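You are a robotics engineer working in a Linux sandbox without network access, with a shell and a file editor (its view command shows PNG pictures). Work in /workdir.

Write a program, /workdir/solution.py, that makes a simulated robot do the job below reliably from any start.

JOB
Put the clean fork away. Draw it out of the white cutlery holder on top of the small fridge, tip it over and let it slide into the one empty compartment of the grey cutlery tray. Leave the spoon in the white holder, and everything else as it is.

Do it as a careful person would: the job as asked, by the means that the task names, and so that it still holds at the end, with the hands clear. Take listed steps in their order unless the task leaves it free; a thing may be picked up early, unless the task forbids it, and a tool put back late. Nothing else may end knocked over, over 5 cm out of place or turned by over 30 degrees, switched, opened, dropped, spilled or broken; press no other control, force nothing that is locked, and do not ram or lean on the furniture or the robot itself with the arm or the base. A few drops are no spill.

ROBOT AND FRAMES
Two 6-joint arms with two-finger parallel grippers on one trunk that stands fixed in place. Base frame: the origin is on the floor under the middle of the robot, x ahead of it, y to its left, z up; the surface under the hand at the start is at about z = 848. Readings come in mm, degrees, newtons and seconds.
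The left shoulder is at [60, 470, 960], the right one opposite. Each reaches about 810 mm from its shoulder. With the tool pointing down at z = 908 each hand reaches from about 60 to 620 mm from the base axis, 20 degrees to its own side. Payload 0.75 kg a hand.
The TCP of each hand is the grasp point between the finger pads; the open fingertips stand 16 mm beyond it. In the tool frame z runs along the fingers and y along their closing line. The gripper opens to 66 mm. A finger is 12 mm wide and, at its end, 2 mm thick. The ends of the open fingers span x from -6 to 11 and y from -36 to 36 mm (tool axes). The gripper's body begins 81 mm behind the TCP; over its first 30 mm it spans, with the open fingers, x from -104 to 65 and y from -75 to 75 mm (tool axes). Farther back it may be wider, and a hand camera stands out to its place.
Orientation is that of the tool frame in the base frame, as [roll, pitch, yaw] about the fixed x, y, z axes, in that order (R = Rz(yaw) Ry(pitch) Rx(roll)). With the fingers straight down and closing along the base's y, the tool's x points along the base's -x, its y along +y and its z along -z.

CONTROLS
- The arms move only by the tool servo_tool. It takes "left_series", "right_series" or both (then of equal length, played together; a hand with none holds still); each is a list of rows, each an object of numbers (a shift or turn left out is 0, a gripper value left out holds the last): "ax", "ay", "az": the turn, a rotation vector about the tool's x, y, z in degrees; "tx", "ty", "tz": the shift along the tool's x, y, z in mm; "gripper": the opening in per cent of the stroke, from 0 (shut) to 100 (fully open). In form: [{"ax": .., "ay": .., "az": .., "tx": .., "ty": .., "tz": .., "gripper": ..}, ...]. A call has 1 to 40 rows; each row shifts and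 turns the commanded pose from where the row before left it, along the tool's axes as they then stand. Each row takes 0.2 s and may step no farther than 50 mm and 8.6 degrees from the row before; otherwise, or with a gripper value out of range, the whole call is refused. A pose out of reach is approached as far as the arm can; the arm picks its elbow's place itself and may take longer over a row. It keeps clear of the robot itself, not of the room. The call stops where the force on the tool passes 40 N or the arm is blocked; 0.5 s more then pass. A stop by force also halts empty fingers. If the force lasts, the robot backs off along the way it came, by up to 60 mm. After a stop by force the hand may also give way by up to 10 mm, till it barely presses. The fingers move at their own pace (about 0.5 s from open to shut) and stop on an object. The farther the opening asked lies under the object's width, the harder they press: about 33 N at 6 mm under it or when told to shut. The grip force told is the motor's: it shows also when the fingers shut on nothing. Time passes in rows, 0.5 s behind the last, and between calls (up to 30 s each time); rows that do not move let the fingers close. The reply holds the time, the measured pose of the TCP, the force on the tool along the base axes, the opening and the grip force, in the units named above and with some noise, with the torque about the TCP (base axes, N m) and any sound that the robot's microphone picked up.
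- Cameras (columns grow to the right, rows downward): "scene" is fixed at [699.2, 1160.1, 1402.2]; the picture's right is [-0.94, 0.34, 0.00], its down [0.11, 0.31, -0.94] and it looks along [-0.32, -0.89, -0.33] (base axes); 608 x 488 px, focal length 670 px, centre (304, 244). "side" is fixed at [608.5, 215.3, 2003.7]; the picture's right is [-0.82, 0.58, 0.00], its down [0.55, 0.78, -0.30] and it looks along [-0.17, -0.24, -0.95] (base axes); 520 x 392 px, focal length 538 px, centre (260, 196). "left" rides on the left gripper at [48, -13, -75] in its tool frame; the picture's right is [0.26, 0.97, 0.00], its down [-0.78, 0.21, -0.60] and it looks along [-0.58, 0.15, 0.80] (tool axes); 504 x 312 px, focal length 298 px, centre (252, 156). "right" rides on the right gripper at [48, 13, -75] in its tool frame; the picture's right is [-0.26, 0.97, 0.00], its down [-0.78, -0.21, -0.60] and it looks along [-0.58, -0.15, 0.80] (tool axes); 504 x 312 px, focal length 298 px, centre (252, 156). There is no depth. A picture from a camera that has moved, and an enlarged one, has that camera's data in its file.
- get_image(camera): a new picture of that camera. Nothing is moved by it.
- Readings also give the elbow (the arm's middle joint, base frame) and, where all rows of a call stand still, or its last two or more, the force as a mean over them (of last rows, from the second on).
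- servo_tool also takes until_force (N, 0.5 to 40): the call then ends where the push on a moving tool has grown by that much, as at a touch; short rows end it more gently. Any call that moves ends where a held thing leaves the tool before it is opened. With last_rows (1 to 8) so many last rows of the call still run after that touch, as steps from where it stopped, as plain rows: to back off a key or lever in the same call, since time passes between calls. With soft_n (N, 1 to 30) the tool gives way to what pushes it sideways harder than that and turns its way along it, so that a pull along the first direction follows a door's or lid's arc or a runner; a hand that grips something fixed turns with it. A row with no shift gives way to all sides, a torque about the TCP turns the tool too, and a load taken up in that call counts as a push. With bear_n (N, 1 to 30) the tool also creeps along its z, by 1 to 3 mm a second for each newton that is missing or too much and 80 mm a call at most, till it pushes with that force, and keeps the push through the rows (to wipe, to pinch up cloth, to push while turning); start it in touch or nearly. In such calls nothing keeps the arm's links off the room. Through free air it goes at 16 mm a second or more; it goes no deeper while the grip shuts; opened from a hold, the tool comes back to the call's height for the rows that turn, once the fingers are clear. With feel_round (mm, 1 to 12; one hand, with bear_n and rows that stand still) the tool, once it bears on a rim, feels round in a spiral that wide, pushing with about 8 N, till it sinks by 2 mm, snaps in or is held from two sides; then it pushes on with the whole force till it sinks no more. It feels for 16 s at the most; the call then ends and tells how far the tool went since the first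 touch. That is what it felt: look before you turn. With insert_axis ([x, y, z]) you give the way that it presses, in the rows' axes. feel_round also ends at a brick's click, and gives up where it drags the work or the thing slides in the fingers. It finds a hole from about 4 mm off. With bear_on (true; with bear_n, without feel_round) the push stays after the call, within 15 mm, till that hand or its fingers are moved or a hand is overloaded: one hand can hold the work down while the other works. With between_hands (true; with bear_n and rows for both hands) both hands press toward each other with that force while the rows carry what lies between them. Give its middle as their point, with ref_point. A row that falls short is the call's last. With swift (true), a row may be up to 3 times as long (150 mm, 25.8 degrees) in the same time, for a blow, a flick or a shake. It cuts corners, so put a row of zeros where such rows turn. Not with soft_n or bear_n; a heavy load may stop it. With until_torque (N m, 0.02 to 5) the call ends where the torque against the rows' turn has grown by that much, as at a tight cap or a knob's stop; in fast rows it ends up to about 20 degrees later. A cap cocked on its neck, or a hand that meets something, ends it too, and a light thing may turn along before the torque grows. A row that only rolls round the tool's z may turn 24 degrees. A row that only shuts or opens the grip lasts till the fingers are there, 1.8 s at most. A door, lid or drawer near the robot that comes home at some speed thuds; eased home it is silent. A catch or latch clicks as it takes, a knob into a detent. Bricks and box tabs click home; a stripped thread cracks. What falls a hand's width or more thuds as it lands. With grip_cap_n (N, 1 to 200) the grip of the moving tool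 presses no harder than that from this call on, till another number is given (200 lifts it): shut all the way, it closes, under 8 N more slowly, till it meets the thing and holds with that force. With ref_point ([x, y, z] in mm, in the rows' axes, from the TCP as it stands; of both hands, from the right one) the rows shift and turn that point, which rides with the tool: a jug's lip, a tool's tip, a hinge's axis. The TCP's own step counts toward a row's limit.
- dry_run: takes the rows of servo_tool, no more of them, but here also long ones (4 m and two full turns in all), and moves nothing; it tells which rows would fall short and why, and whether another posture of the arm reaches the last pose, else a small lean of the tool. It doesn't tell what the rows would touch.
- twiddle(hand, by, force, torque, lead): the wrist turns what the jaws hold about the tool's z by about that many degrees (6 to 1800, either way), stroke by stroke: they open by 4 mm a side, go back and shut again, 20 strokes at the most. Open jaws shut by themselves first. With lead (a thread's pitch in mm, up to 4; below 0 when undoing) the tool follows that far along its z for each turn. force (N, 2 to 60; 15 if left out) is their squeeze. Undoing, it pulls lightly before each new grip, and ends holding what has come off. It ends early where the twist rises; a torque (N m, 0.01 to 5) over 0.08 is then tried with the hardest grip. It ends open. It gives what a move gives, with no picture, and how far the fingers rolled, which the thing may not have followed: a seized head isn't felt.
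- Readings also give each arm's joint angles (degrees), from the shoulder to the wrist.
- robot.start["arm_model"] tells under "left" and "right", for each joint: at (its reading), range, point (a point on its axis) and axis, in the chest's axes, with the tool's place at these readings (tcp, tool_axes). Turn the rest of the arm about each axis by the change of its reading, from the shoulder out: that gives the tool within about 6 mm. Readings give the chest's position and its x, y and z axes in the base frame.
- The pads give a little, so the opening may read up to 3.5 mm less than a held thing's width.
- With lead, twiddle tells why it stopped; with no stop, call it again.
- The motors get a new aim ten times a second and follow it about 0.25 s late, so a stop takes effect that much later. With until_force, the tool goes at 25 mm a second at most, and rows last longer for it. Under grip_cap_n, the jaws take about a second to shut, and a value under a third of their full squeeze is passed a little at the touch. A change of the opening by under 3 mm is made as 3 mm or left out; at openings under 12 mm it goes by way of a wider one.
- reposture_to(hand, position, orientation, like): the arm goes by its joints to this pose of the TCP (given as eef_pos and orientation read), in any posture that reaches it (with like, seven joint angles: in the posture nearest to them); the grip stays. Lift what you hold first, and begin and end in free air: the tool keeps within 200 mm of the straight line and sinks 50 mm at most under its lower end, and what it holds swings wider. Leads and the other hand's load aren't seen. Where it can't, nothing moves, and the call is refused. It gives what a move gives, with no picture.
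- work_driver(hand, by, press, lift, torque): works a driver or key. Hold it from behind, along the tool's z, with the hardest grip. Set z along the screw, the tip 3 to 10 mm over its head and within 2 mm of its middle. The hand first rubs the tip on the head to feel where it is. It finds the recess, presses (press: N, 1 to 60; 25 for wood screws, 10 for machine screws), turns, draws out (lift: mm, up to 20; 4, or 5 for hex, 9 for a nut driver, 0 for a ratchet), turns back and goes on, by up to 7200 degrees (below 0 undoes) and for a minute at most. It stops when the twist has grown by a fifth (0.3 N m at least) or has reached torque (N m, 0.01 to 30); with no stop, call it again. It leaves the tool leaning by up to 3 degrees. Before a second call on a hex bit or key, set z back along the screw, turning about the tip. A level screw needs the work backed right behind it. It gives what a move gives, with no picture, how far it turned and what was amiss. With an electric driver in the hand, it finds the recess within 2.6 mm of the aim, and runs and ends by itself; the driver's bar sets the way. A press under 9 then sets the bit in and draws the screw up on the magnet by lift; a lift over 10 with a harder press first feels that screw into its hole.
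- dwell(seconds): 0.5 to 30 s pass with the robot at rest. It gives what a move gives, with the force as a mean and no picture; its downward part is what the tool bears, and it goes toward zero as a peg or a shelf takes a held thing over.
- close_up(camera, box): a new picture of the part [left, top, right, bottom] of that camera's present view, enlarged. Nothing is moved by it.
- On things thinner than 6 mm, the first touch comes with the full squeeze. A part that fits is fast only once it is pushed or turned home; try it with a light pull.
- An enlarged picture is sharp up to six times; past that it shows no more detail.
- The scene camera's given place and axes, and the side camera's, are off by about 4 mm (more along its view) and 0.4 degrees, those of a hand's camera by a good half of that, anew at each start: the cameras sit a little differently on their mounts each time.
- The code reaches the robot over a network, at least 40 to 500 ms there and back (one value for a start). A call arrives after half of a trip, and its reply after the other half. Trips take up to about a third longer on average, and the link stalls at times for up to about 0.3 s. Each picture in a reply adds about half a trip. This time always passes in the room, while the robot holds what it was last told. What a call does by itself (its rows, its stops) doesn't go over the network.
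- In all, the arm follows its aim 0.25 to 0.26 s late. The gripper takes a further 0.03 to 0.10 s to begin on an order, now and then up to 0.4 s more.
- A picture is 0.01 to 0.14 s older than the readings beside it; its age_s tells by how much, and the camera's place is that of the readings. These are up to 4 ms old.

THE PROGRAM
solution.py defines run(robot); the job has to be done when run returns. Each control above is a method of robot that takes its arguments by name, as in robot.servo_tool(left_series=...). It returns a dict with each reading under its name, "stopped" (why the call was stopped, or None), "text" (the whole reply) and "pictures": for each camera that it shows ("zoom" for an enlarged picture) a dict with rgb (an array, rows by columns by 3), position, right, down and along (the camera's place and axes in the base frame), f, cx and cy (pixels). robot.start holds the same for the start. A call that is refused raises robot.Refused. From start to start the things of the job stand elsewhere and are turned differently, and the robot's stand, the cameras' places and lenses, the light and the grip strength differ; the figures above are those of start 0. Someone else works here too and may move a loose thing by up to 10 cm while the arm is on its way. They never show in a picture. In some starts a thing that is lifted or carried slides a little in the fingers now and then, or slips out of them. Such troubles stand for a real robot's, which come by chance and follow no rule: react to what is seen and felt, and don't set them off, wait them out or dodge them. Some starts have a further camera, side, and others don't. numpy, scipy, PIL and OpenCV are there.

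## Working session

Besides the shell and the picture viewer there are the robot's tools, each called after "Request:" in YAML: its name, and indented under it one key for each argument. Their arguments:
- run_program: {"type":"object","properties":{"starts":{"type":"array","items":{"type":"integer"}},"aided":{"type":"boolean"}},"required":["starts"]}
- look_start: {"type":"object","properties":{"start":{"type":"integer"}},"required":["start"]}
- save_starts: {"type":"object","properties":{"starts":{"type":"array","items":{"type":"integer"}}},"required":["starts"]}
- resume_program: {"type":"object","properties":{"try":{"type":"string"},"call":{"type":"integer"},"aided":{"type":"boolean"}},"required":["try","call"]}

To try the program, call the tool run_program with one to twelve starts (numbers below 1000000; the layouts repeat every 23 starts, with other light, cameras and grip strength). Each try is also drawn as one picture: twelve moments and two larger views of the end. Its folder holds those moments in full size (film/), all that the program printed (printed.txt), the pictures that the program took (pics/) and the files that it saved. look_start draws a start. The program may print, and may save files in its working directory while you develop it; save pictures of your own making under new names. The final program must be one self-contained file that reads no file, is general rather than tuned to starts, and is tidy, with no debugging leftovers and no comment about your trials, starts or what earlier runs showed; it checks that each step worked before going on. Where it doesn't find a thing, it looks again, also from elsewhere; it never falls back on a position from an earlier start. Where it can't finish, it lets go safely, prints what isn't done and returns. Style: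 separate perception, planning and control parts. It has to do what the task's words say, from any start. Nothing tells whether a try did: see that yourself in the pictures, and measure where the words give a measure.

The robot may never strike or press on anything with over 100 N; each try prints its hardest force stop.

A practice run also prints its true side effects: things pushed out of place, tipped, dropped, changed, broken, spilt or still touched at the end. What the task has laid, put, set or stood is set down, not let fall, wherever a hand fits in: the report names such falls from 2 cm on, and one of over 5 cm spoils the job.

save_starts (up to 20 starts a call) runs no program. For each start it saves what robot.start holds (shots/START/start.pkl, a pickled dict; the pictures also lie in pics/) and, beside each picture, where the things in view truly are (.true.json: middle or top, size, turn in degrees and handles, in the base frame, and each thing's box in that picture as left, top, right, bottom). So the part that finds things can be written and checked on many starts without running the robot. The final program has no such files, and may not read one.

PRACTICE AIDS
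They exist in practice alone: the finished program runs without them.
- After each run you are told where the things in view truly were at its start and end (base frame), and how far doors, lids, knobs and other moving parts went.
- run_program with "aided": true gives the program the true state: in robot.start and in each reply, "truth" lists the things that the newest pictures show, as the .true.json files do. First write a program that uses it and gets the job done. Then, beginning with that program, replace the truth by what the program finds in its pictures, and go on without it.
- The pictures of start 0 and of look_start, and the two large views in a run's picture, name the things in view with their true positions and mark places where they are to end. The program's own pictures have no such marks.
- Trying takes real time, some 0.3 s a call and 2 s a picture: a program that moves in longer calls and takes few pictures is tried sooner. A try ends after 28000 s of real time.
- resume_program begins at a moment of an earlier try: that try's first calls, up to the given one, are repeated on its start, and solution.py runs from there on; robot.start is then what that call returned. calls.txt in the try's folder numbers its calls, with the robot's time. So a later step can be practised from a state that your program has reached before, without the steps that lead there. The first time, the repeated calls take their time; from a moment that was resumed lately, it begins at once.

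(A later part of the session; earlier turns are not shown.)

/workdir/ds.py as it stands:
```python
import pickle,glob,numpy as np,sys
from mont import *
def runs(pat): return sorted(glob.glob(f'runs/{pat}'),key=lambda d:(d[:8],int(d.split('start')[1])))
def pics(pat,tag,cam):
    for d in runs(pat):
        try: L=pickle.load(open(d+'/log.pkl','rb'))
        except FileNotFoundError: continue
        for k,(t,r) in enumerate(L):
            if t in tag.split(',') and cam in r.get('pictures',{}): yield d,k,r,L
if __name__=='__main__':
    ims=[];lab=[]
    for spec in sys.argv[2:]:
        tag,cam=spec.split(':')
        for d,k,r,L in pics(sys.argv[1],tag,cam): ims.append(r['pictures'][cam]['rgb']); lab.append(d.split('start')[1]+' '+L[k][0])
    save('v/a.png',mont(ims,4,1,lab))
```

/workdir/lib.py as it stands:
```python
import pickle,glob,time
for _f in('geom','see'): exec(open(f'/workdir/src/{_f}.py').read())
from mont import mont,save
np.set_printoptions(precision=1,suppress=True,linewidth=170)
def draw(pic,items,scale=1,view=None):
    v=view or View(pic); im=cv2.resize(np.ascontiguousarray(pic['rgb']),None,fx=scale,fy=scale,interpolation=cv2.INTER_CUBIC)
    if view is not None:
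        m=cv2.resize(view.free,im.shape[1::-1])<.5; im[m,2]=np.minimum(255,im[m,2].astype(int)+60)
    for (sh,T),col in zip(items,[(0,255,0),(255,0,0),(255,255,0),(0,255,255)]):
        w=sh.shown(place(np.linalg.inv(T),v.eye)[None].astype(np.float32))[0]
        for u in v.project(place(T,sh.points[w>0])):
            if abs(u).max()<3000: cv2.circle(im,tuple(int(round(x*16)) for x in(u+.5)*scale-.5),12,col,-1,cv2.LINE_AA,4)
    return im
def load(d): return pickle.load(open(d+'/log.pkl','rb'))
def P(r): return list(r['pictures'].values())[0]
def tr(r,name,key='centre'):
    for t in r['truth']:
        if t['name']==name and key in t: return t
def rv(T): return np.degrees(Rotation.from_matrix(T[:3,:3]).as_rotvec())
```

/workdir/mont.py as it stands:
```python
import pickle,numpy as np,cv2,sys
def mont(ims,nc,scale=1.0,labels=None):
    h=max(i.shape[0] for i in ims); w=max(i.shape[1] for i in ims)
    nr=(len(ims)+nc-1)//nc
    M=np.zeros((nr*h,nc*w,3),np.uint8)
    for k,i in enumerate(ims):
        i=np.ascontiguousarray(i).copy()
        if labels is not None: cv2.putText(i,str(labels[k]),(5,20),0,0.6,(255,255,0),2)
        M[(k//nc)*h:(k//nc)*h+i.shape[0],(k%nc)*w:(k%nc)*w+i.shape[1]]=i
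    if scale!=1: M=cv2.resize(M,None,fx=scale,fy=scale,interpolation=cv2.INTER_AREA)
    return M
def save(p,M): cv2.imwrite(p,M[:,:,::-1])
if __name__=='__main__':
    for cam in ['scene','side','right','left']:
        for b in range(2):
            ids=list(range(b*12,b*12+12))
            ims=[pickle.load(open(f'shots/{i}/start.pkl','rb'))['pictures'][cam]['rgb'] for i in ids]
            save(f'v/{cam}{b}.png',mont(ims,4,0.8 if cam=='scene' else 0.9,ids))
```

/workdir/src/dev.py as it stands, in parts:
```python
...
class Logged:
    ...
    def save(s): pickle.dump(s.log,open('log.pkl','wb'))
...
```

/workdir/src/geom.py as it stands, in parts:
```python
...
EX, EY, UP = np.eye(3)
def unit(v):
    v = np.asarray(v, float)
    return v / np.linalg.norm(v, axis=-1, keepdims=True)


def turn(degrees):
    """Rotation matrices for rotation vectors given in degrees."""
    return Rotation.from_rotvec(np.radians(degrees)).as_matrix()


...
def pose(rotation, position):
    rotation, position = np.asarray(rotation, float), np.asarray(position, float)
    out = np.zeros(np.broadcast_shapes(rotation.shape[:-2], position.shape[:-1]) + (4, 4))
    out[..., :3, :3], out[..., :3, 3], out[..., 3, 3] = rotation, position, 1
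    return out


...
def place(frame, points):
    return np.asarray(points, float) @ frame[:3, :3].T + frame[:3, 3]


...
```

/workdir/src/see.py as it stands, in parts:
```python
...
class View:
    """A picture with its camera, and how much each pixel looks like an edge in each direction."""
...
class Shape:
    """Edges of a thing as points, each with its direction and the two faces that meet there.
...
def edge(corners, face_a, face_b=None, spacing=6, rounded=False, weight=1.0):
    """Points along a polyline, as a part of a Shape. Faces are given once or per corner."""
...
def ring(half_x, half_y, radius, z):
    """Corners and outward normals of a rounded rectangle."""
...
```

```bash
cd /workdir; cat > src/shapes.py <<'E'
# Own frames. Holder and tray: origin under the middle, z up, y along the longer side.
# Fork: origin in the middle, x towards the tines, z out of the hollow side.
HOLDER_HALF, HOLDER_RIM = np.array([32, 47.5]), 134
TRAY_HALF, TRAY_RIM, TRAY_FLOOR = np.array([178.8, 198.3]), 40, 4
CROSS_WALL, LONG_WALLS = -104.5, (-95.2, 0, 95.2)
FORK_HALF, TINE_ROOT = 86, 41
FORK_BEND = ((-86, -60, -35, -10, 5, 22, 38, 48, 60, 72, 86),
             (-4.3, -2.7, -1, 4.7, 5.6, 1.8, -4.8, -5, -3.5, -1.2, 3))
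FORK_HALF_WIDTH = ((-86, -84, -80, -70, -55, -30, -10, 7, 22, 26, 32, 36, 41),
                   (2.5, 5, 7.2, 8, 7.6, 6.2, 4.6, 2.9, 3.7, 5.2, 10, 12, 12.5))


def holder_shape():
    rim, out = ring(*HOLDER_HALF, 7.5, HOLDER_RIM)
    foot = rim * [1, 1, 0]
    parts = [edge(rim, UP, out, 5), edge(rim - 1.7 * out, UP, spacing=5),
             edge(foot + 12.5 * UP, out, spacing=10, weight=0.8), edge(foot + 7 * UP, out, spacing=10, weight=0.8),
             edge([[-29, 0, 130], [29, 0, 130]], UP, spacing=5, weight=2)]
    for top, normal in zip(rim[:-1], out):
        fan = [turn([0, 0, side]) @ normal for side in (-15, 15)]
        fan = [face if face[:2] @ np.sign(top[:2]) > 0.99 else normal for face in fan]
        parts.append(edge([top, top - 122 * UP], *fan, spacing=15, rounded=True, weight=1.2))
    for x in (-32, 32):
        for y in (-24, 24):
            for z in range(29, 118, 22):
                parts.append(edge([[x, y - 10, z], [x, y + 10, z]], np.sign(x) * EX - 0.1 * UP, spacing=7))
    return Shape(parts)


def tray_shape():
    lip, out = ring(*TRAY_HALF, 16.5, TRAY_RIM - 2)
    parts = [edge(lip, UP, out, 16), edge(lip - 5.5 * out + 2 * UP, UP, spacing=16, weight=0.7),
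             edge(lip * [1, 1, 0] - 8 * out, out - 0.2 * UP, spacing=24, weight=0.6)]
    walls = [([[CROSS_WALL, -188, 0], [CROSS_WALL, 188, 0]], EX)]
    walls += [([[CROSS_WALL, y, 0], [168, y, 0]], EY) for y in LONG_WALLS]
    for line, normal in walls:
        parts.append(edge(line + 35 * UP, UP, spacing=12, weight=1.5))
        parts += [edge(line + side + 3 * UP, side, spacing=24, weight=0.5) for side in (normal, -normal)]
    return Shape(parts)


def fork_point(x):
    return np.array([x, 0, np.interp(x, *FORK_BEND)])


def fork_shape():
    def blade(stations, middles, half_widths, spacing, weight):
        x = np.union1d(stations, [s for s in FORK_BEND[0] if stations[0] < s < stations[-1]])
        y, width, z = np.interp(x, stations, middles), np.interp(x, stations, half_widths), np.interp(x, *FORK_BEND)
        face = unit(UP - np.gradient(z, x)[:, None] * EX)
        return [edge(np.column_stack([x, y + side * width, z]) + flip * face,
                     unit(side * EY - np.gradient(width, x)[:, None] * EX), flip * face, spacing, True, weight)
                for side in (-1, 1) for flip in (-1, 1)]

    stations, widths = FORK_HALF_WIDTH
    end, root = fork_point(-FORK_HALF), fork_point(TINE_ROOT)
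    parts = blade(stations, np.zeros(len(stations)), widths, 3, 1)
    parts.append(edge([end - 2.5 * EY, end + 2.5 * EY], UP, -UP, 1.7))
    for y in (-7, 0, 7):
        parts.append(edge([root + (y - 1) * EY, root + (y + 1) * EY], UP, -UP))
    for y in (-10.5, -3.5, 3.5, 10.5):
        parts += blade((TINE_ROOT, FORK_HALF), (y, 0.93 * y), (1.9, 0.65), 4.5, 0.7)
    return Shape(parts)


HOLDER, TRAY, FORK = holder_shape(), tray_shape(), fork_shape()


def finger_hulls(tool, opening):
    """Corner points of two hulls that hold the fingers, with some room to spare."""
    levels = ((19, -10, 10, 6), (-22, -24, 24, 24), (-38, -30, 30, 45), (-52, -30, 31, 48))
    return [place(tool, [[x, side * (opening / 2 + y), z] for z, x0, x1, thick in levels
                         for x in (x0, x1) for y in (-2.5, thick)]) for side in (-1, 1)]
E
sed -i "s/for _f in('geom','see')/for _f in('geom','see','shapes')/" lib.py; cat >> lib.py <<'E'
from ds import pics
def tool(r,h): return pose(Rotation.from_euler('xyz',r[h+'_orientation'],degrees=True).as_matrix(),r[h+'_eef_pos'])
def hview(r,h):
    rd=r.get('readings',r); return View(r['pictures'][h],finger_hulls(tool(rd,h),rd[h+'_opening']))
def fpose(c,a,n): a=unit(a); n=unit(n-a*(a@n)); return pose(np.column_stack([a,np.cross(n,a),n]),c)
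def tax(t): a,e=np.radians([t['yaw'],min(t['tilt'],180-t['tilt'])]); return np.array([np.cos(a)*np.cos(e),np.sin(a)*np.cos(e),np.sin(e)])
E
cat > t13.py <<'E'
from lib import *
ims=[]
for tag,h in(('survey','left'),('survey','right'),('Lback','left'),('high','right')):
    for d,k,r,L in list(pics('009*',tag,h))[:4]: ims.append(draw(P(r),[],view=hview(r,h)))
save('v/a.png',mont(ims,4,.8))
E
python3 t13.py
```

```text
(no output)
```

View /workdir/v/a.png

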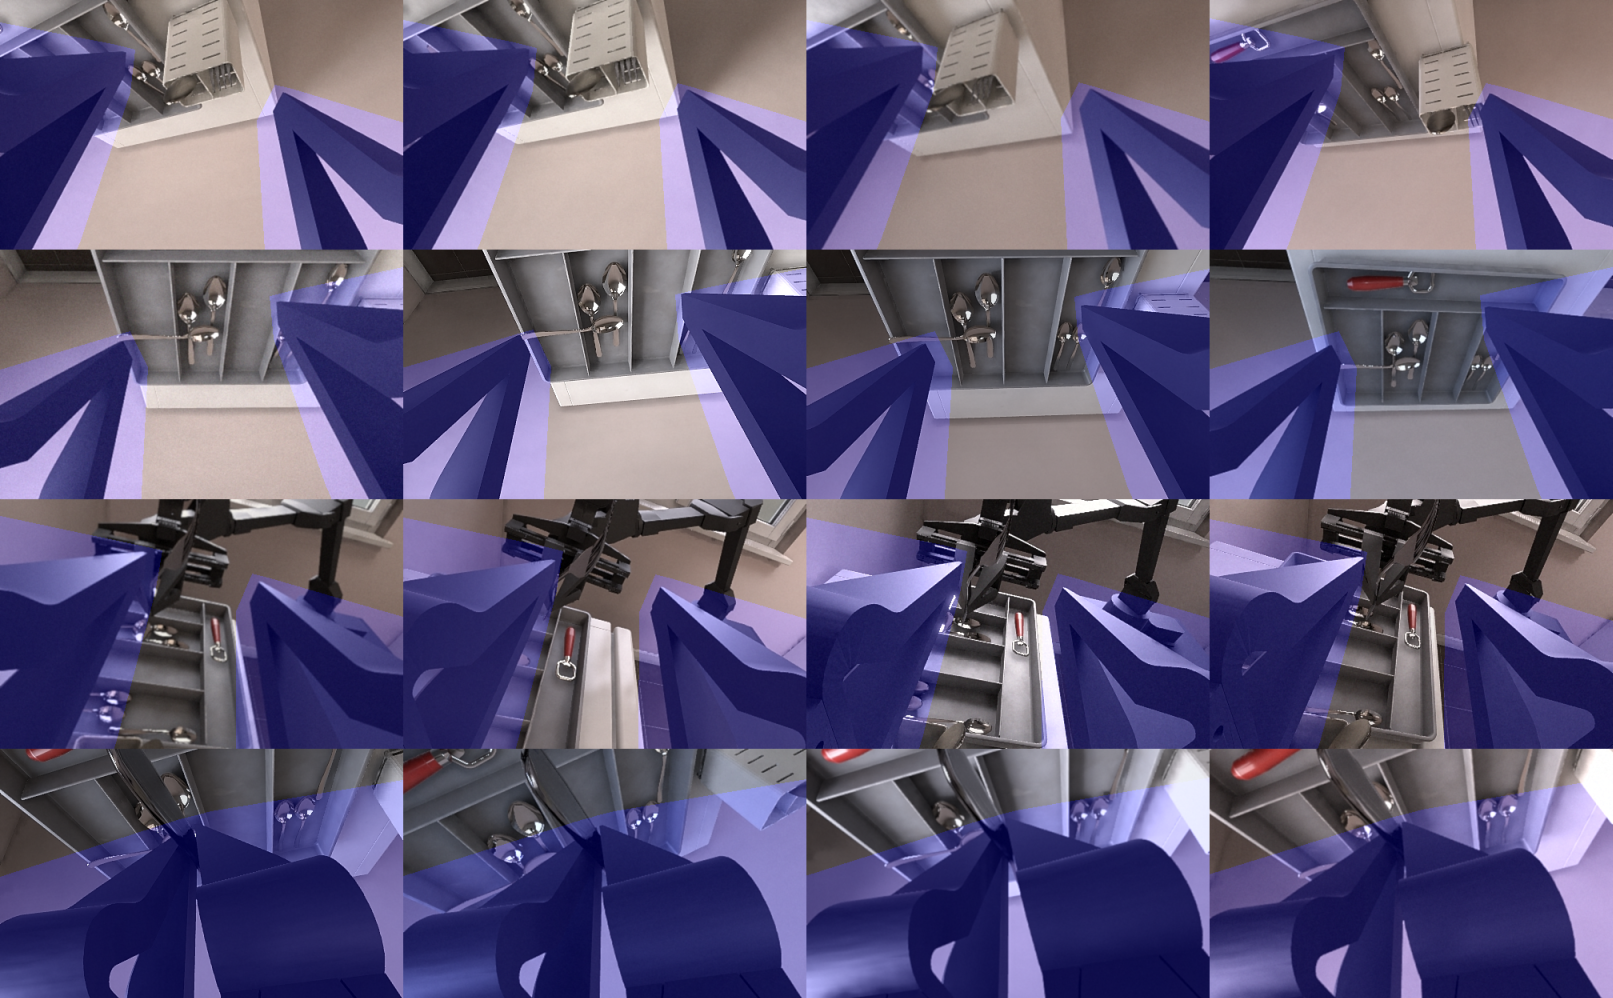

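```bash
cd /workdir; ls; wc -l src/*.py; cat src/geom.py src/ctrl.py
```

```text
aik.py
crop.py
ds.py
fake.py
kin.py
lib.py
mont.py
pics
runs
shapes_dev.py
shots
showlog.py
solution.py
src
start0
summ.py
t1.py
t10.py
t11.py
t12.py
t13.py
t2.py
t3.py
t4.py
t5.py
t6.py
t7.py
t8.py
t9.py
v
   59 src/a1.py
   83 src/ctrl.py
   26 src/dev.py
   36 src/e1.py
   30 src/e2.py
   59 src/e3.py
   18 src/e4.py
  102 src/geom.py
  185 src/see.py
   73 src/shapes.py
   60 src/x_base.py
  731 total
import cv2
import numpy as np
from scipy.spatial.transform import Rotation

EX, EY, UP = np.eye(3)


def unit(v):
    v = np.asarray(v, float)
    return v / np.linalg.norm(v, axis=-1, keepdims=True)


def turn(degrees):
    """Rotation matrices for rotation vectors given in degrees."""
    return Rotation.from_rotvec(np.radians(degrees)).as_matrix()


def turn_between(a, b):
    """Rotation vector (degrees, in a's own axes) that takes pose a to pose b."""
    return np.degrees(Rotation.from_matrix(a[:3, :3].T @ b[:3, :3]).as_rotvec())


def pose(rotation, position):
    rotation, position = np.asarray(rotation, float), np.asarray(position, float)
    out = np.zeros(np.broadcast_shapes(rotation.shape[:-2], position.shape[:-1]) + (4, 4))
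    out[..., :3, :3], out[..., :3, 3], out[..., 3, 3] = rotation, position, 1
    return out


def axes(z, y):
    """Rotation with the given z axis and a y axis as near to the given one as it can be."""
    z = unit(z)
    y = unit(np.asarray(y, float) - z * np.dot(y, z))
    return np.column_stack([np.cross(y, z), y, z])


def place(frame, points):
    return np.asarray(points, float) @ frame[:3, :3].T + frame[:3, 3]


def shifted(frame, by):
    """The pose moved along the base axes."""
    return pose(frame[:3, :3], frame[:3, 3] + by)


def stepped(frame, by):
    """The pose moved along its own axes."""
    return pose(frame[:3, :3], place(frame, by))


def distance(a, b):
    return np.linalg.norm(a[:3, 3] - b[:3, 3])


def angle(a, b):
    return np.linalg.norm(turn_between(a, b))


class Arm:
    """Kinematics of one arm, from the robot's own description of it."""

    def __init__(self, start, side):
        model = start["arm_model"][side]
        chest = pose(np.transpose(start["chest axes"]), start["chest position"])
        self.used = [i for i, (low, high) in enumerate(model["range"]) if high > low]
        self.rest = np.array(model["at"])[self.used]
        self.limits = np.array(model["range"])[self.used]
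        self.points = place(chest, model["point"])[self.used]
        self.spins = unit(np.array(model["axis"])[self.used] @ chest[:3, :3].T)
        x, y, z = model["tool_axes"]
        self.tool = chest @ pose(axes(z, y), model["tcp"])

    def forward(self, joints):
        """Tool pose and Jacobian (turns weighted by a lever of 200 mm)."""
        frame, spins, points = np.eye(4), [], []
        for spin, point, rotation in zip(self.spins, self.points,
                                         turn(self.spins * (joints - self.rest)[:, None])):
            spins.append(frame[:3, :3] @ spin)
            points.append(place(frame, point))
            frame = frame @ pose(rotation, point - rotation @ point)
        frame = frame @ self.tool
        return frame, np.vstack([np.cross(spins, frame[:3, 3] - points).T, 200 * np.transpose(spins)])

    def inverse(self, goal, joints):
        """Joint angles for a tool pose, next to the given ones; None where it is out of reach."""
        for _ in range(60):
            frame, jacobian = self.forward(joints)
            miss = np.r_[goal[:3, 3] - frame[:3, 3],
                         200 * frame[:3, :3] @ np.radians(turn_between(frame, goal))]
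            if np.linalg.norm(miss) < 0.1:
                return joints
            step = np.degrees(jacobian.T @ np.linalg.solve(jacobian @ jacobian.T + 25 * np.eye(6), miss))
            joints = np.clip(joints + step * min(1, 15 / np.abs(step).max()), *self.limits.T)
        return None

    def strain(self, goal):
        """0 for an easy pose; grows towards a stretched elbow, a straight wrist or a joint's end."""
        joints = self.inverse(goal, self.rest)
        if joints is None:
            return np.inf
        room = np.minimum(joints - self.limits[:, 0], self.limits[:, 1] - joints).min()
        return max(0, 52 - joints[2]) + max(0, 30 - joints[4]) + max(0, 12 - room)
class Halted(Exception):
    """A move did not run to its end."""


class Hand:
    """Moves one gripper and keeps track of the pose last commanded to it."""

    def __init__(self, robot, side, readings):
        self.robot, self.side, self.readings = robot, side, readings
        self.arm = Arm(robot.start, side)
        self.aim = self.pose
        picture = robot.start["pictures"][side]
        self.camera = np.linalg.inv(self.pose) @ camera_pose(picture)

    def read(self, name):
        return self.readings[f"{self.side}_{name}"]

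    @property
    def pose(self):
        return pose(Rotation.from_euler("xyz", self.read("orientation"), degrees=True).as_matrix(),
                    self.read("eef_pos"))

    @property
    def joints(self):
        return np.array(self.read("joint angles"))[self.arm.used]

    def play(self, path, opening=None, **options):
        """Send the aim through a list of poses."""
        rows = []
        for before, after in zip([self.aim] + path, path):
            values = np.r_[before[:3, :3].T @ (after[:3, 3] - before[:3, 3]), turn_between(before, after)]
            rows.append(dict(zip(("tx", "ty", "tz", "ax", "ay", "az"), values.tolist())))
            if opening is not None:
                rows[-1]["gripper"] = 100 * opening / STROKE
        for first in range(0, len(rows), 40):
            reply = self.robot.servo_tool(**{f"{self.side}_series": rows[first:first + 40]}, **options)
            self.readings.update(reply)
            self.aim = path[min(first + 40, len(path)) - 1]
            if reply["stopped"] or any("out of reach" in key for key in reply) \
                    or distance(self.aim, self.pose) > 45 or angle(self.aim, self.pose) > 8:
                self.aim = self.pose
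                raise Halted(reply["stopped"] or f"the {self.side} arm fell short")

    def glide(self, *goals, step=20, **options):
        """Straight lines through the given poses."""
        path, joints = [self.aim], self.joints
        for goal in goals:
            joints = self.arm.inverse(goal, joints)
            if joints is None:
                raise Halted(f"out of the {self.side} arm's reach")
            start = path[-1]
            count = int(max(distance(start, goal) / step, angle(start, goal) / 5)) + 1
            for share in np.arange(1, count + 1) / count:
                path.append(pose(start[:3, :3] @ turn(share * turn_between(start, goal)),
                                 start[:3, 3] + share * (goal[:3, 3] - start[:3, 3])))
        self.play(path[1:], **options)

    def swing(self, goal, step=35, **options):
        """A long move through free air, with all joints turning evenly."""
        first, last = self.arm.inverse(self.aim, self.joints), self.arm.inverse(goal, self.arm.rest)
        if first is None or last is None:
            raise Halted(f"out of the {self.side} arm's reach")
        for count in range(1, 200):
            path = [self.arm.forward(joints)[0] for joints in np.linspace(first, last, count + 1)]
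            if all(distance(a, b) < step and angle(a, b) < step / 5 for a, b in zip(path, path[1:])):
                break
        self.play(path[1:], **options)

    def nudge(self, goal, **options):
        """Go to a pose, keeping the lead that the aim has over the soft arm."""
        here = self.pose
        self.glide(pose(goal[:3, :3] @ here[:3, :3].T @ self.aim[:3, :3],
                        goal[:3, 3] + self.aim[:3, 3] - here[:3, 3]), **options)

    def settle(self, goal, tolerance=1.5, tries=4):
        """Work off what friction and sag leave between the tool and its goal."""
        for _ in range(tries):
            if distance(self.pose, goal) < tolerance:
                break
            self.nudge(goal)

    def grip(self, opening):
        self.play([self.aim] * 2, opening)
```

```bash
cd /workdir; cat src/see.py src/shapes.py
```

```text
BINS = 12               # edge directions told apart
WORTH = 60              # a whole outline counts as this many independent measurements


def camera_pose(picture):
    return pose(axes(picture["along"], picture["down"]), picture["position"])


class View:
    """A picture with its camera, and how much each pixel looks like an edge in each direction."""

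    def __init__(self, picture, blockers=()):
        self.camera = camera_pose(picture)
        self.eye = self.camera[:3, 3]
        self.f, self.centre = picture["f"], np.array([picture["cx"], picture["cy"]]) - 0.5
        self.grey = cv2.cvtColor(np.asarray(picture["rgb"], np.uint8), cv2.COLOR_RGB2GRAY).astype(np.float32)
        self.free = np.ones_like(self.grey)
        for corners in blockers:
            cv2.fillConvexPoly(self.free, cv2.convexHull(self.project(corners).astype(np.int32)), 0)
        self.edges = self._edges()
        self._evidence = {}

    def project(self, points):
        local = (points - self.eye) @ self.camera[:3, :3]
        return self.centre + self.f * local[..., :2] / np.maximum(local[..., 2:], 1)

    def _edges(self):
        smooth = cv2.GaussianBlur(np.sqrt(self.grey + 20), (0, 0), 0.8)
        gx, gy = cv2.Sobel(smooth, -1, 1, 0), cv2.Sobel(smooth, -1, 0, 1)
        size = np.hypot(gx, gy) + 1e-6
        v, u = np.indices(size.shape, np.float32)
        ahead, behind = (cv2.remap(size, u + s * gx / size, v + s * gy / size, cv2.INTER_LINEAR)
                         for s in (1, -1))
        grain = max(np.median(size[(self.free > 0) & (self.grey < 250)]), 0.1)
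        strength = np.clip((size / grain - 2) / 3, 0, 1) * (size >= ahead) * (size > behind) * self.free
        strength *= size / np.maximum(np.abs(gx), np.abs(gy)).clip(1e-6)
        direction = np.arctan2(gy, gx)
        return [strength * np.exp(8 * (np.cos(2 * (direction - np.pi * k / BINS)) - 1)) for k in range(BINS)]

    def evidence(self, blur):
        """Per direction: nearness to an edge (0 to 1), and what chance alone gives there."""
        if blur not in self._evidence:
            layers = []
            for edges in self.edges:
                near = np.tanh(1.2 * 2.5 * blur * cv2.GaussianBlur(edges, (0, 0), blur))
                reach = 2 * int(2 * blur + 10) + 1
                layers.append(np.dstack([near, cv2.blur(near, (reach, reach)), self.free]))
            self._evidence[blur] = np.vstack(layers).astype(np.float32)
        return self._evidence[blur]

    def sample(self, blur, pixels, normals):
        height, width = self.grey.shape
        u, v = pixels[..., 0], pixels[..., 1]
        layer = np.round(np.arctan2(normals[..., 1], normals[..., 0]) * BINS / np.pi) % BINS
        v = np.where((v > 0) & (v < height - 1), v + height * layer, -9)
        return cv2.remap(self.evidence(blur), u.astype(np.float32), v.astype(np.float32), cv2.INTER_LINEAR)


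class Shape:
    """Edges of a thing as points, each with its direction and the two faces that meet there.

    A sharp edge shows when either face is turned to the eye, a rounded one when just one is.
    """

    def __init__(self, parts):
        self.parts = parts
        self.points, self.tangents, self.face_a, self.face_b, self.rounded, self.weights = (
            np.concatenate(column).astype(np.float32) for column in zip(*parts))

    def where(self, keep):
        return Shape([[column[keep(part[0])] for column in part] for part in self.parts])

    def shown(self, eyes):
        """Weight of each point as seen from each eye (given in the shape's own frame)."""
        a, b = (eyes @ faces.T > np.sum(faces * self.points, 1) for faces in (self.face_a, self.face_b))
        return np.where(self.rounded > 0, a ^ b, a | b) * self.weights


def edge(corners, face_a, face_b=None, spacing=6, rounded=False, weight=1.0):
    """Points along a polyline, as a part of a Shape. Faces are given once or per corner."""
    corners = np.asarray(corners, float)
    run = np.r_[0, np.cumsum(np.linalg.norm(np.diff(corners, axis=0), axis=1))]
    count = max(1, round(run[-1] / spacing))
    at = (np.arange(count) + 0.5) * run[-1] / count

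    def along(values, offset=0.0):
        values = np.broadcast_to(values, corners.shape)
        return np.column_stack([np.interp(at + offset, run, column) for column in values.T])

    return (along(corners), unit(along(corners, 0.5) - along(corners, -0.5)), along(face_a),
            along(face_a if face_b is None else face_b), np.full(count, rounded), np.full(count, weight))


def ring(half_x, half_y, radius, z):
    """Corners and outward normals of a rounded rectangle."""
    corners, normals = [], []
    for quarter, (sx, sy) in enumerate(((1, 1), (-1, 1), (-1, -1), (1, -1))):
        for arc in np.radians(90 * quarter + np.linspace(0, 90, 4)):
            normals.append([np.cos(arc), np.sin(arc), 0])
            corners.append([sx * (half_x - radius), sy * (half_y - radius), z] + radius * np.array(normals[-1]))
    return np.array(corners + corners[:1]), np.array(normals + normals[:1])


class Belief:
    """A pose with its uncertainty: turns about its origin (degrees) and shifts (mm), in base axes."""

    def __init__(self, frame, spread, match=0.0):
        spread = np.asarray(spread, float)
        self.frame, self.match = frame, match
        self.spread = np.diag(spread ** 2) if spread.ndim == 1 else spread

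    def widened(self, degrees, mm, pivot=None):
        """With a further unknown turn about the pivot, and an unknown shift."""
        lever = np.eye(6)
        if pivot is not None:
            lever[3:, :3] = np.cross(np.radians(np.eye(3)), self.frame[:3, 3] - pivot).T
        extra = np.diag(np.r_[np.broadcast_to(degrees, 3), np.broadcast_to(mm, 3)] ** 2.0)
        return Belief(self.frame, self.spread + lever @ extra @ lever.T, self.match)

    def poses(self, offsets):
        return pose(turn(offsets[:, :3]) @ self.frame[:3, :3], self.frame[:3, 3] + offsets[:, 3:])


class Fitter:
    """Finds the pose near a belief at which a shape's edges lie best on those of a view."""

    def __init__(self, view, shape, belief):
        self.view, self.shape, self.belief = view, shape, belief
        self.stiffness = np.linalg.inv(belief.spread)

    def _outline(self, offsets, every=1):
        frames = self.belief.poses(offsets)
        relative = (np.linalg.inv(self.view.camera) @ frames).astype(np.float32)
        weights = self.shape.shown(np.linalg.inv(relative)[:, :3, 3])
        weights /= weights.sum(1, keepdims=True) + 1e-6
        used = np.flatnonzero(weights.any(0))[::every]
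        into_camera = relative[:, :3, :3].transpose(0, 2, 1)
        levers = self.shape.points[used] @ into_camera
        points = levers + relative[:, None, :3, 3]
        planes = np.cross(points, self.shape.tangents[used] @ into_camera)
        planes /= np.linalg.norm(planes[..., :2], axis=-1, keepdims=True) + 1e-6
        scale = self.view.f / np.maximum(points[..., 2:], 20)
        pixels = self.view.centre.astype(np.float32) + scale * points[..., :2]
        return pixels, planes, scale, levers, every * weights[:, used] * (points[..., 2] > 20)

    def _rate(self, offsets, blur, every=1):
        pixels, planes, _, _, weights = self._outline(offsets, every)
        near, chance, free = np.moveaxis(self.view.sample(blur, pixels, planes), -1, 0)
        gain = np.sum(weights * free * (near - chance), 1)
        match = gain / np.maximum(np.sum(weights * free, 1), 0.25)
        return WORTH * gain - 0.5 * np.sum(offsets @ self.stiffness * offsets, 1), match

    def _improve(self, offsets, blur):
        pixels, planes, scale, levers, weights = self._outline(offsets)
        behind, near, ahead = (self.view.sample(blur, pixels + side * blur * planes[..., :2], planes)[..., 0]
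                               for side in (-0.5, 0, 0.5))
        to_base = self.view.camera[:3, :3].T
        slopes = scale * np.concatenate([np.radians(np.cross(levers, planes)) @ to_base, planes @ to_base], -1)
        weighted = (WORTH * weights[..., None] * slopes).transpose(0, 2, 1)
        sureness = weighted @ (slopes * near[..., None]) / blur ** 2
        pull = (weighted @ (ahead - behind)[..., None])[..., 0] / blur - offsets @ self.stiffness
        return offsets + 1.3 * np.linalg.solve(sureness + self.stiffness, pull[..., None])[..., 0], sureness

    def solve(self, samples=1500, blurs=(5, 2.5, 1.2)):
        random = np.random.default_rng(0)
        offsets = 1.2 * random.multivariate_normal(np.zeros(6), self.belief.spread, samples)
        rates = np.concatenate([self._rate(batch, blurs[0], 2)[0]
                                for batch in np.array_split(offsets, samples // 1000 + 1)])
        keep = 40 + samples // 50
        for blur in blurs:
            offsets = offsets[np.argsort(-rates)[:keep]]
            for _ in range(4):
                offsets, sureness = self._improve(offsets, blur)
            rates = self._rate(offsets, blur)[0]
            keep = max(30, keep // 2)
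        for _ in range(2):
            best = np.argmax(rates)
            shake = np.linalg.inv(sureness[best] / 60 + self.stiffness)
            offsets = np.vstack([offsets[best], random.multivariate_normal(offsets[best], shake, 30)])
            for _ in range(6):
                offsets, sureness = self._improve(offsets, blurs[-1])
            rates, matches = self._rate(offsets, blurs[-1])
        best = np.argmax(rates)
        return Belief(self.belief.poses(offsets)[best], np.linalg.inv(sureness[best] / 6 + self.stiffness),
                      matches[best])
# Own frames. Holder and tray: origin under the middle, z up, y along the longer side.
# Fork: origin in the middle, x towards the tines, z out of the hollow side.
HOLDER_HALF, HOLDER_RIM = np.array([32, 47.5]), 134
TRAY_HALF, TRAY_RIM, TRAY_FLOOR = np.array([178.8, 198.3]), 40, 4
CROSS_WALL, LONG_WALLS = -104.5, (-95.2, 0, 95.2)
FORK_HALF, TINE_ROOT = 86, 41
FORK_BEND = ((-86, -60, -35, -10, 5, 22, 38, 48, 60, 72, 86),
             (-4.3, -2.7, -1, 4.7, 5.6, 1.8, -4.8, -5, -3.5, -1.2, 3))
FORK_HALF_WIDTH = ((-86, -84, -80, -70, -55, -30, -10, 7, 22, 26, 32, 36, 41),
                   (2.5, 5, 7.2, 8, 7.6, 6.2, 4.6, 2.9, 3.7, 5.2, 10, 12, 12.5))


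def holder_shape():
    rim, out = ring(*HOLDER_HALF, 7.5, HOLDER_RIM)
    foot = rim * [1, 1, 0]
    parts = [edge(rim, UP, out, 5), edge(rim - 1.7 * out, UP, spacing=5),
             edge(foot + 12.5 * UP, out, spacing=10, weight=0.8), edge(foot + 7 * UP, out, spacing=10, weight=0.8),
             edge([[-29, 0, 130], [29, 0, 130]], UP, spacing=5, weight=2)]
    for top, normal in zip(rim[:-1], out):
        fan = [turn([0, 0, side]) @ normal for side in (-15, 15)]
        fan = [face if face[:2] @ np.sign(top[:2]) > 0.99 else normal for face in fan]
        parts.append(edge([top, top - 122 * UP], *fan, spacing=15, rounded=True, weight=1.2))
    for x in (-32, 32):
        for y in (-24, 24):
            for z in range(29, 118, 22):
                parts.append(edge([[x, y - 10, z], [x, y + 10, z]], np.sign(x) * EX - 0.1 * UP, spacing=7))
    return Shape(parts)


def tray_shape():
    lip, out = ring(*TRAY_HALF, 16.5, TRAY_RIM - 2)
    parts = [edge(lip, UP, out, 16), edge(lip - 5.5 * out + 2 * UP, UP, spacing=16, weight=0.7),
             edge(lip * [1, 1, 0] - 8 * out, out - 0.2 * UP, spacing=24, weight=0.6)]
    walls = [([[CROSS_WALL, -188, 0], [CROSS_WALL, 188, 0]], EX)]
    walls += [([[CROSS_WALL, y, 0], [168, y, 0]], EY) for y in LONG_WALLS]
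    for line, normal in walls:
        parts.append(edge(line + 35 * UP, UP, spacing=12, weight=1.5))
        parts += [edge(line + side + 3 * UP, side, spacing=24, weight=0.5) for side in (normal, -normal)]
    return Shape(parts)


def fork_point(x):
    return np.array([x, 0, np.interp(x, *FORK_BEND)])


def fork_shape():
    def blade(stations, middles, half_widths, spacing, weight):
        x = np.union1d(stations, [s for s in FORK_BEND[0] if stations[0] < s < stations[-1]])
        y, width, z = np.interp(x, stations, middles), np.interp(x, stations, half_widths), np.interp(x, *FORK_BEND)
        face = unit(UP - np.gradient(z, x)[:, None] * EX)
        return [edge(np.column_stack([x, y + side * width, z]) + flip * face,
                     unit(side * EY - np.gradient(width, x)[:, None] * EX), flip * face, spacing, True, weight)
                for side in (-1, 1) for flip in (-1, 1)]

    stations, widths = FORK_HALF_WIDTH
    end, root = fork_point(-FORK_HALF), fork_point(TINE_ROOT)
    parts = blade(stations, np.zeros(len(stations)), widths, 3, 1)
    parts.append(edge([end - 2.5 * EY, end + 2.5 * EY], UP, -UP, 1.7))
    for y in (-7, 0, 7):
        parts.append(edge([root + (y - 1) * EY, root + (y + 1) * EY], UP, -UP))
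    for y in (-10.5, -3.5, 3.5, 10.5):
        parts += blade((TINE_ROOT, FORK_HALF), (y, 0.93 * y), (1.9, 0.65), 4.5, 0.7)
    return Shape(parts)


HOLDER, TRAY, FORK = holder_shape(), tray_shape(), fork_shape()


def finger_hulls(tool, opening):
    """Corner points of two hulls that hold the fingers, with some room to spare."""
    levels = ((19, -10, 10, 6), (-22, -24, 24, 24), (-38, -30, 30, 45), (-52, -30, 31, 48))
    return [place(tool, [[x, side * (opening / 2 + y), z] for z, x0, x1, thick in levels
                         for x in (x0, x1) for y in (-2.5, thick)]) for side in (-1, 1)]
```

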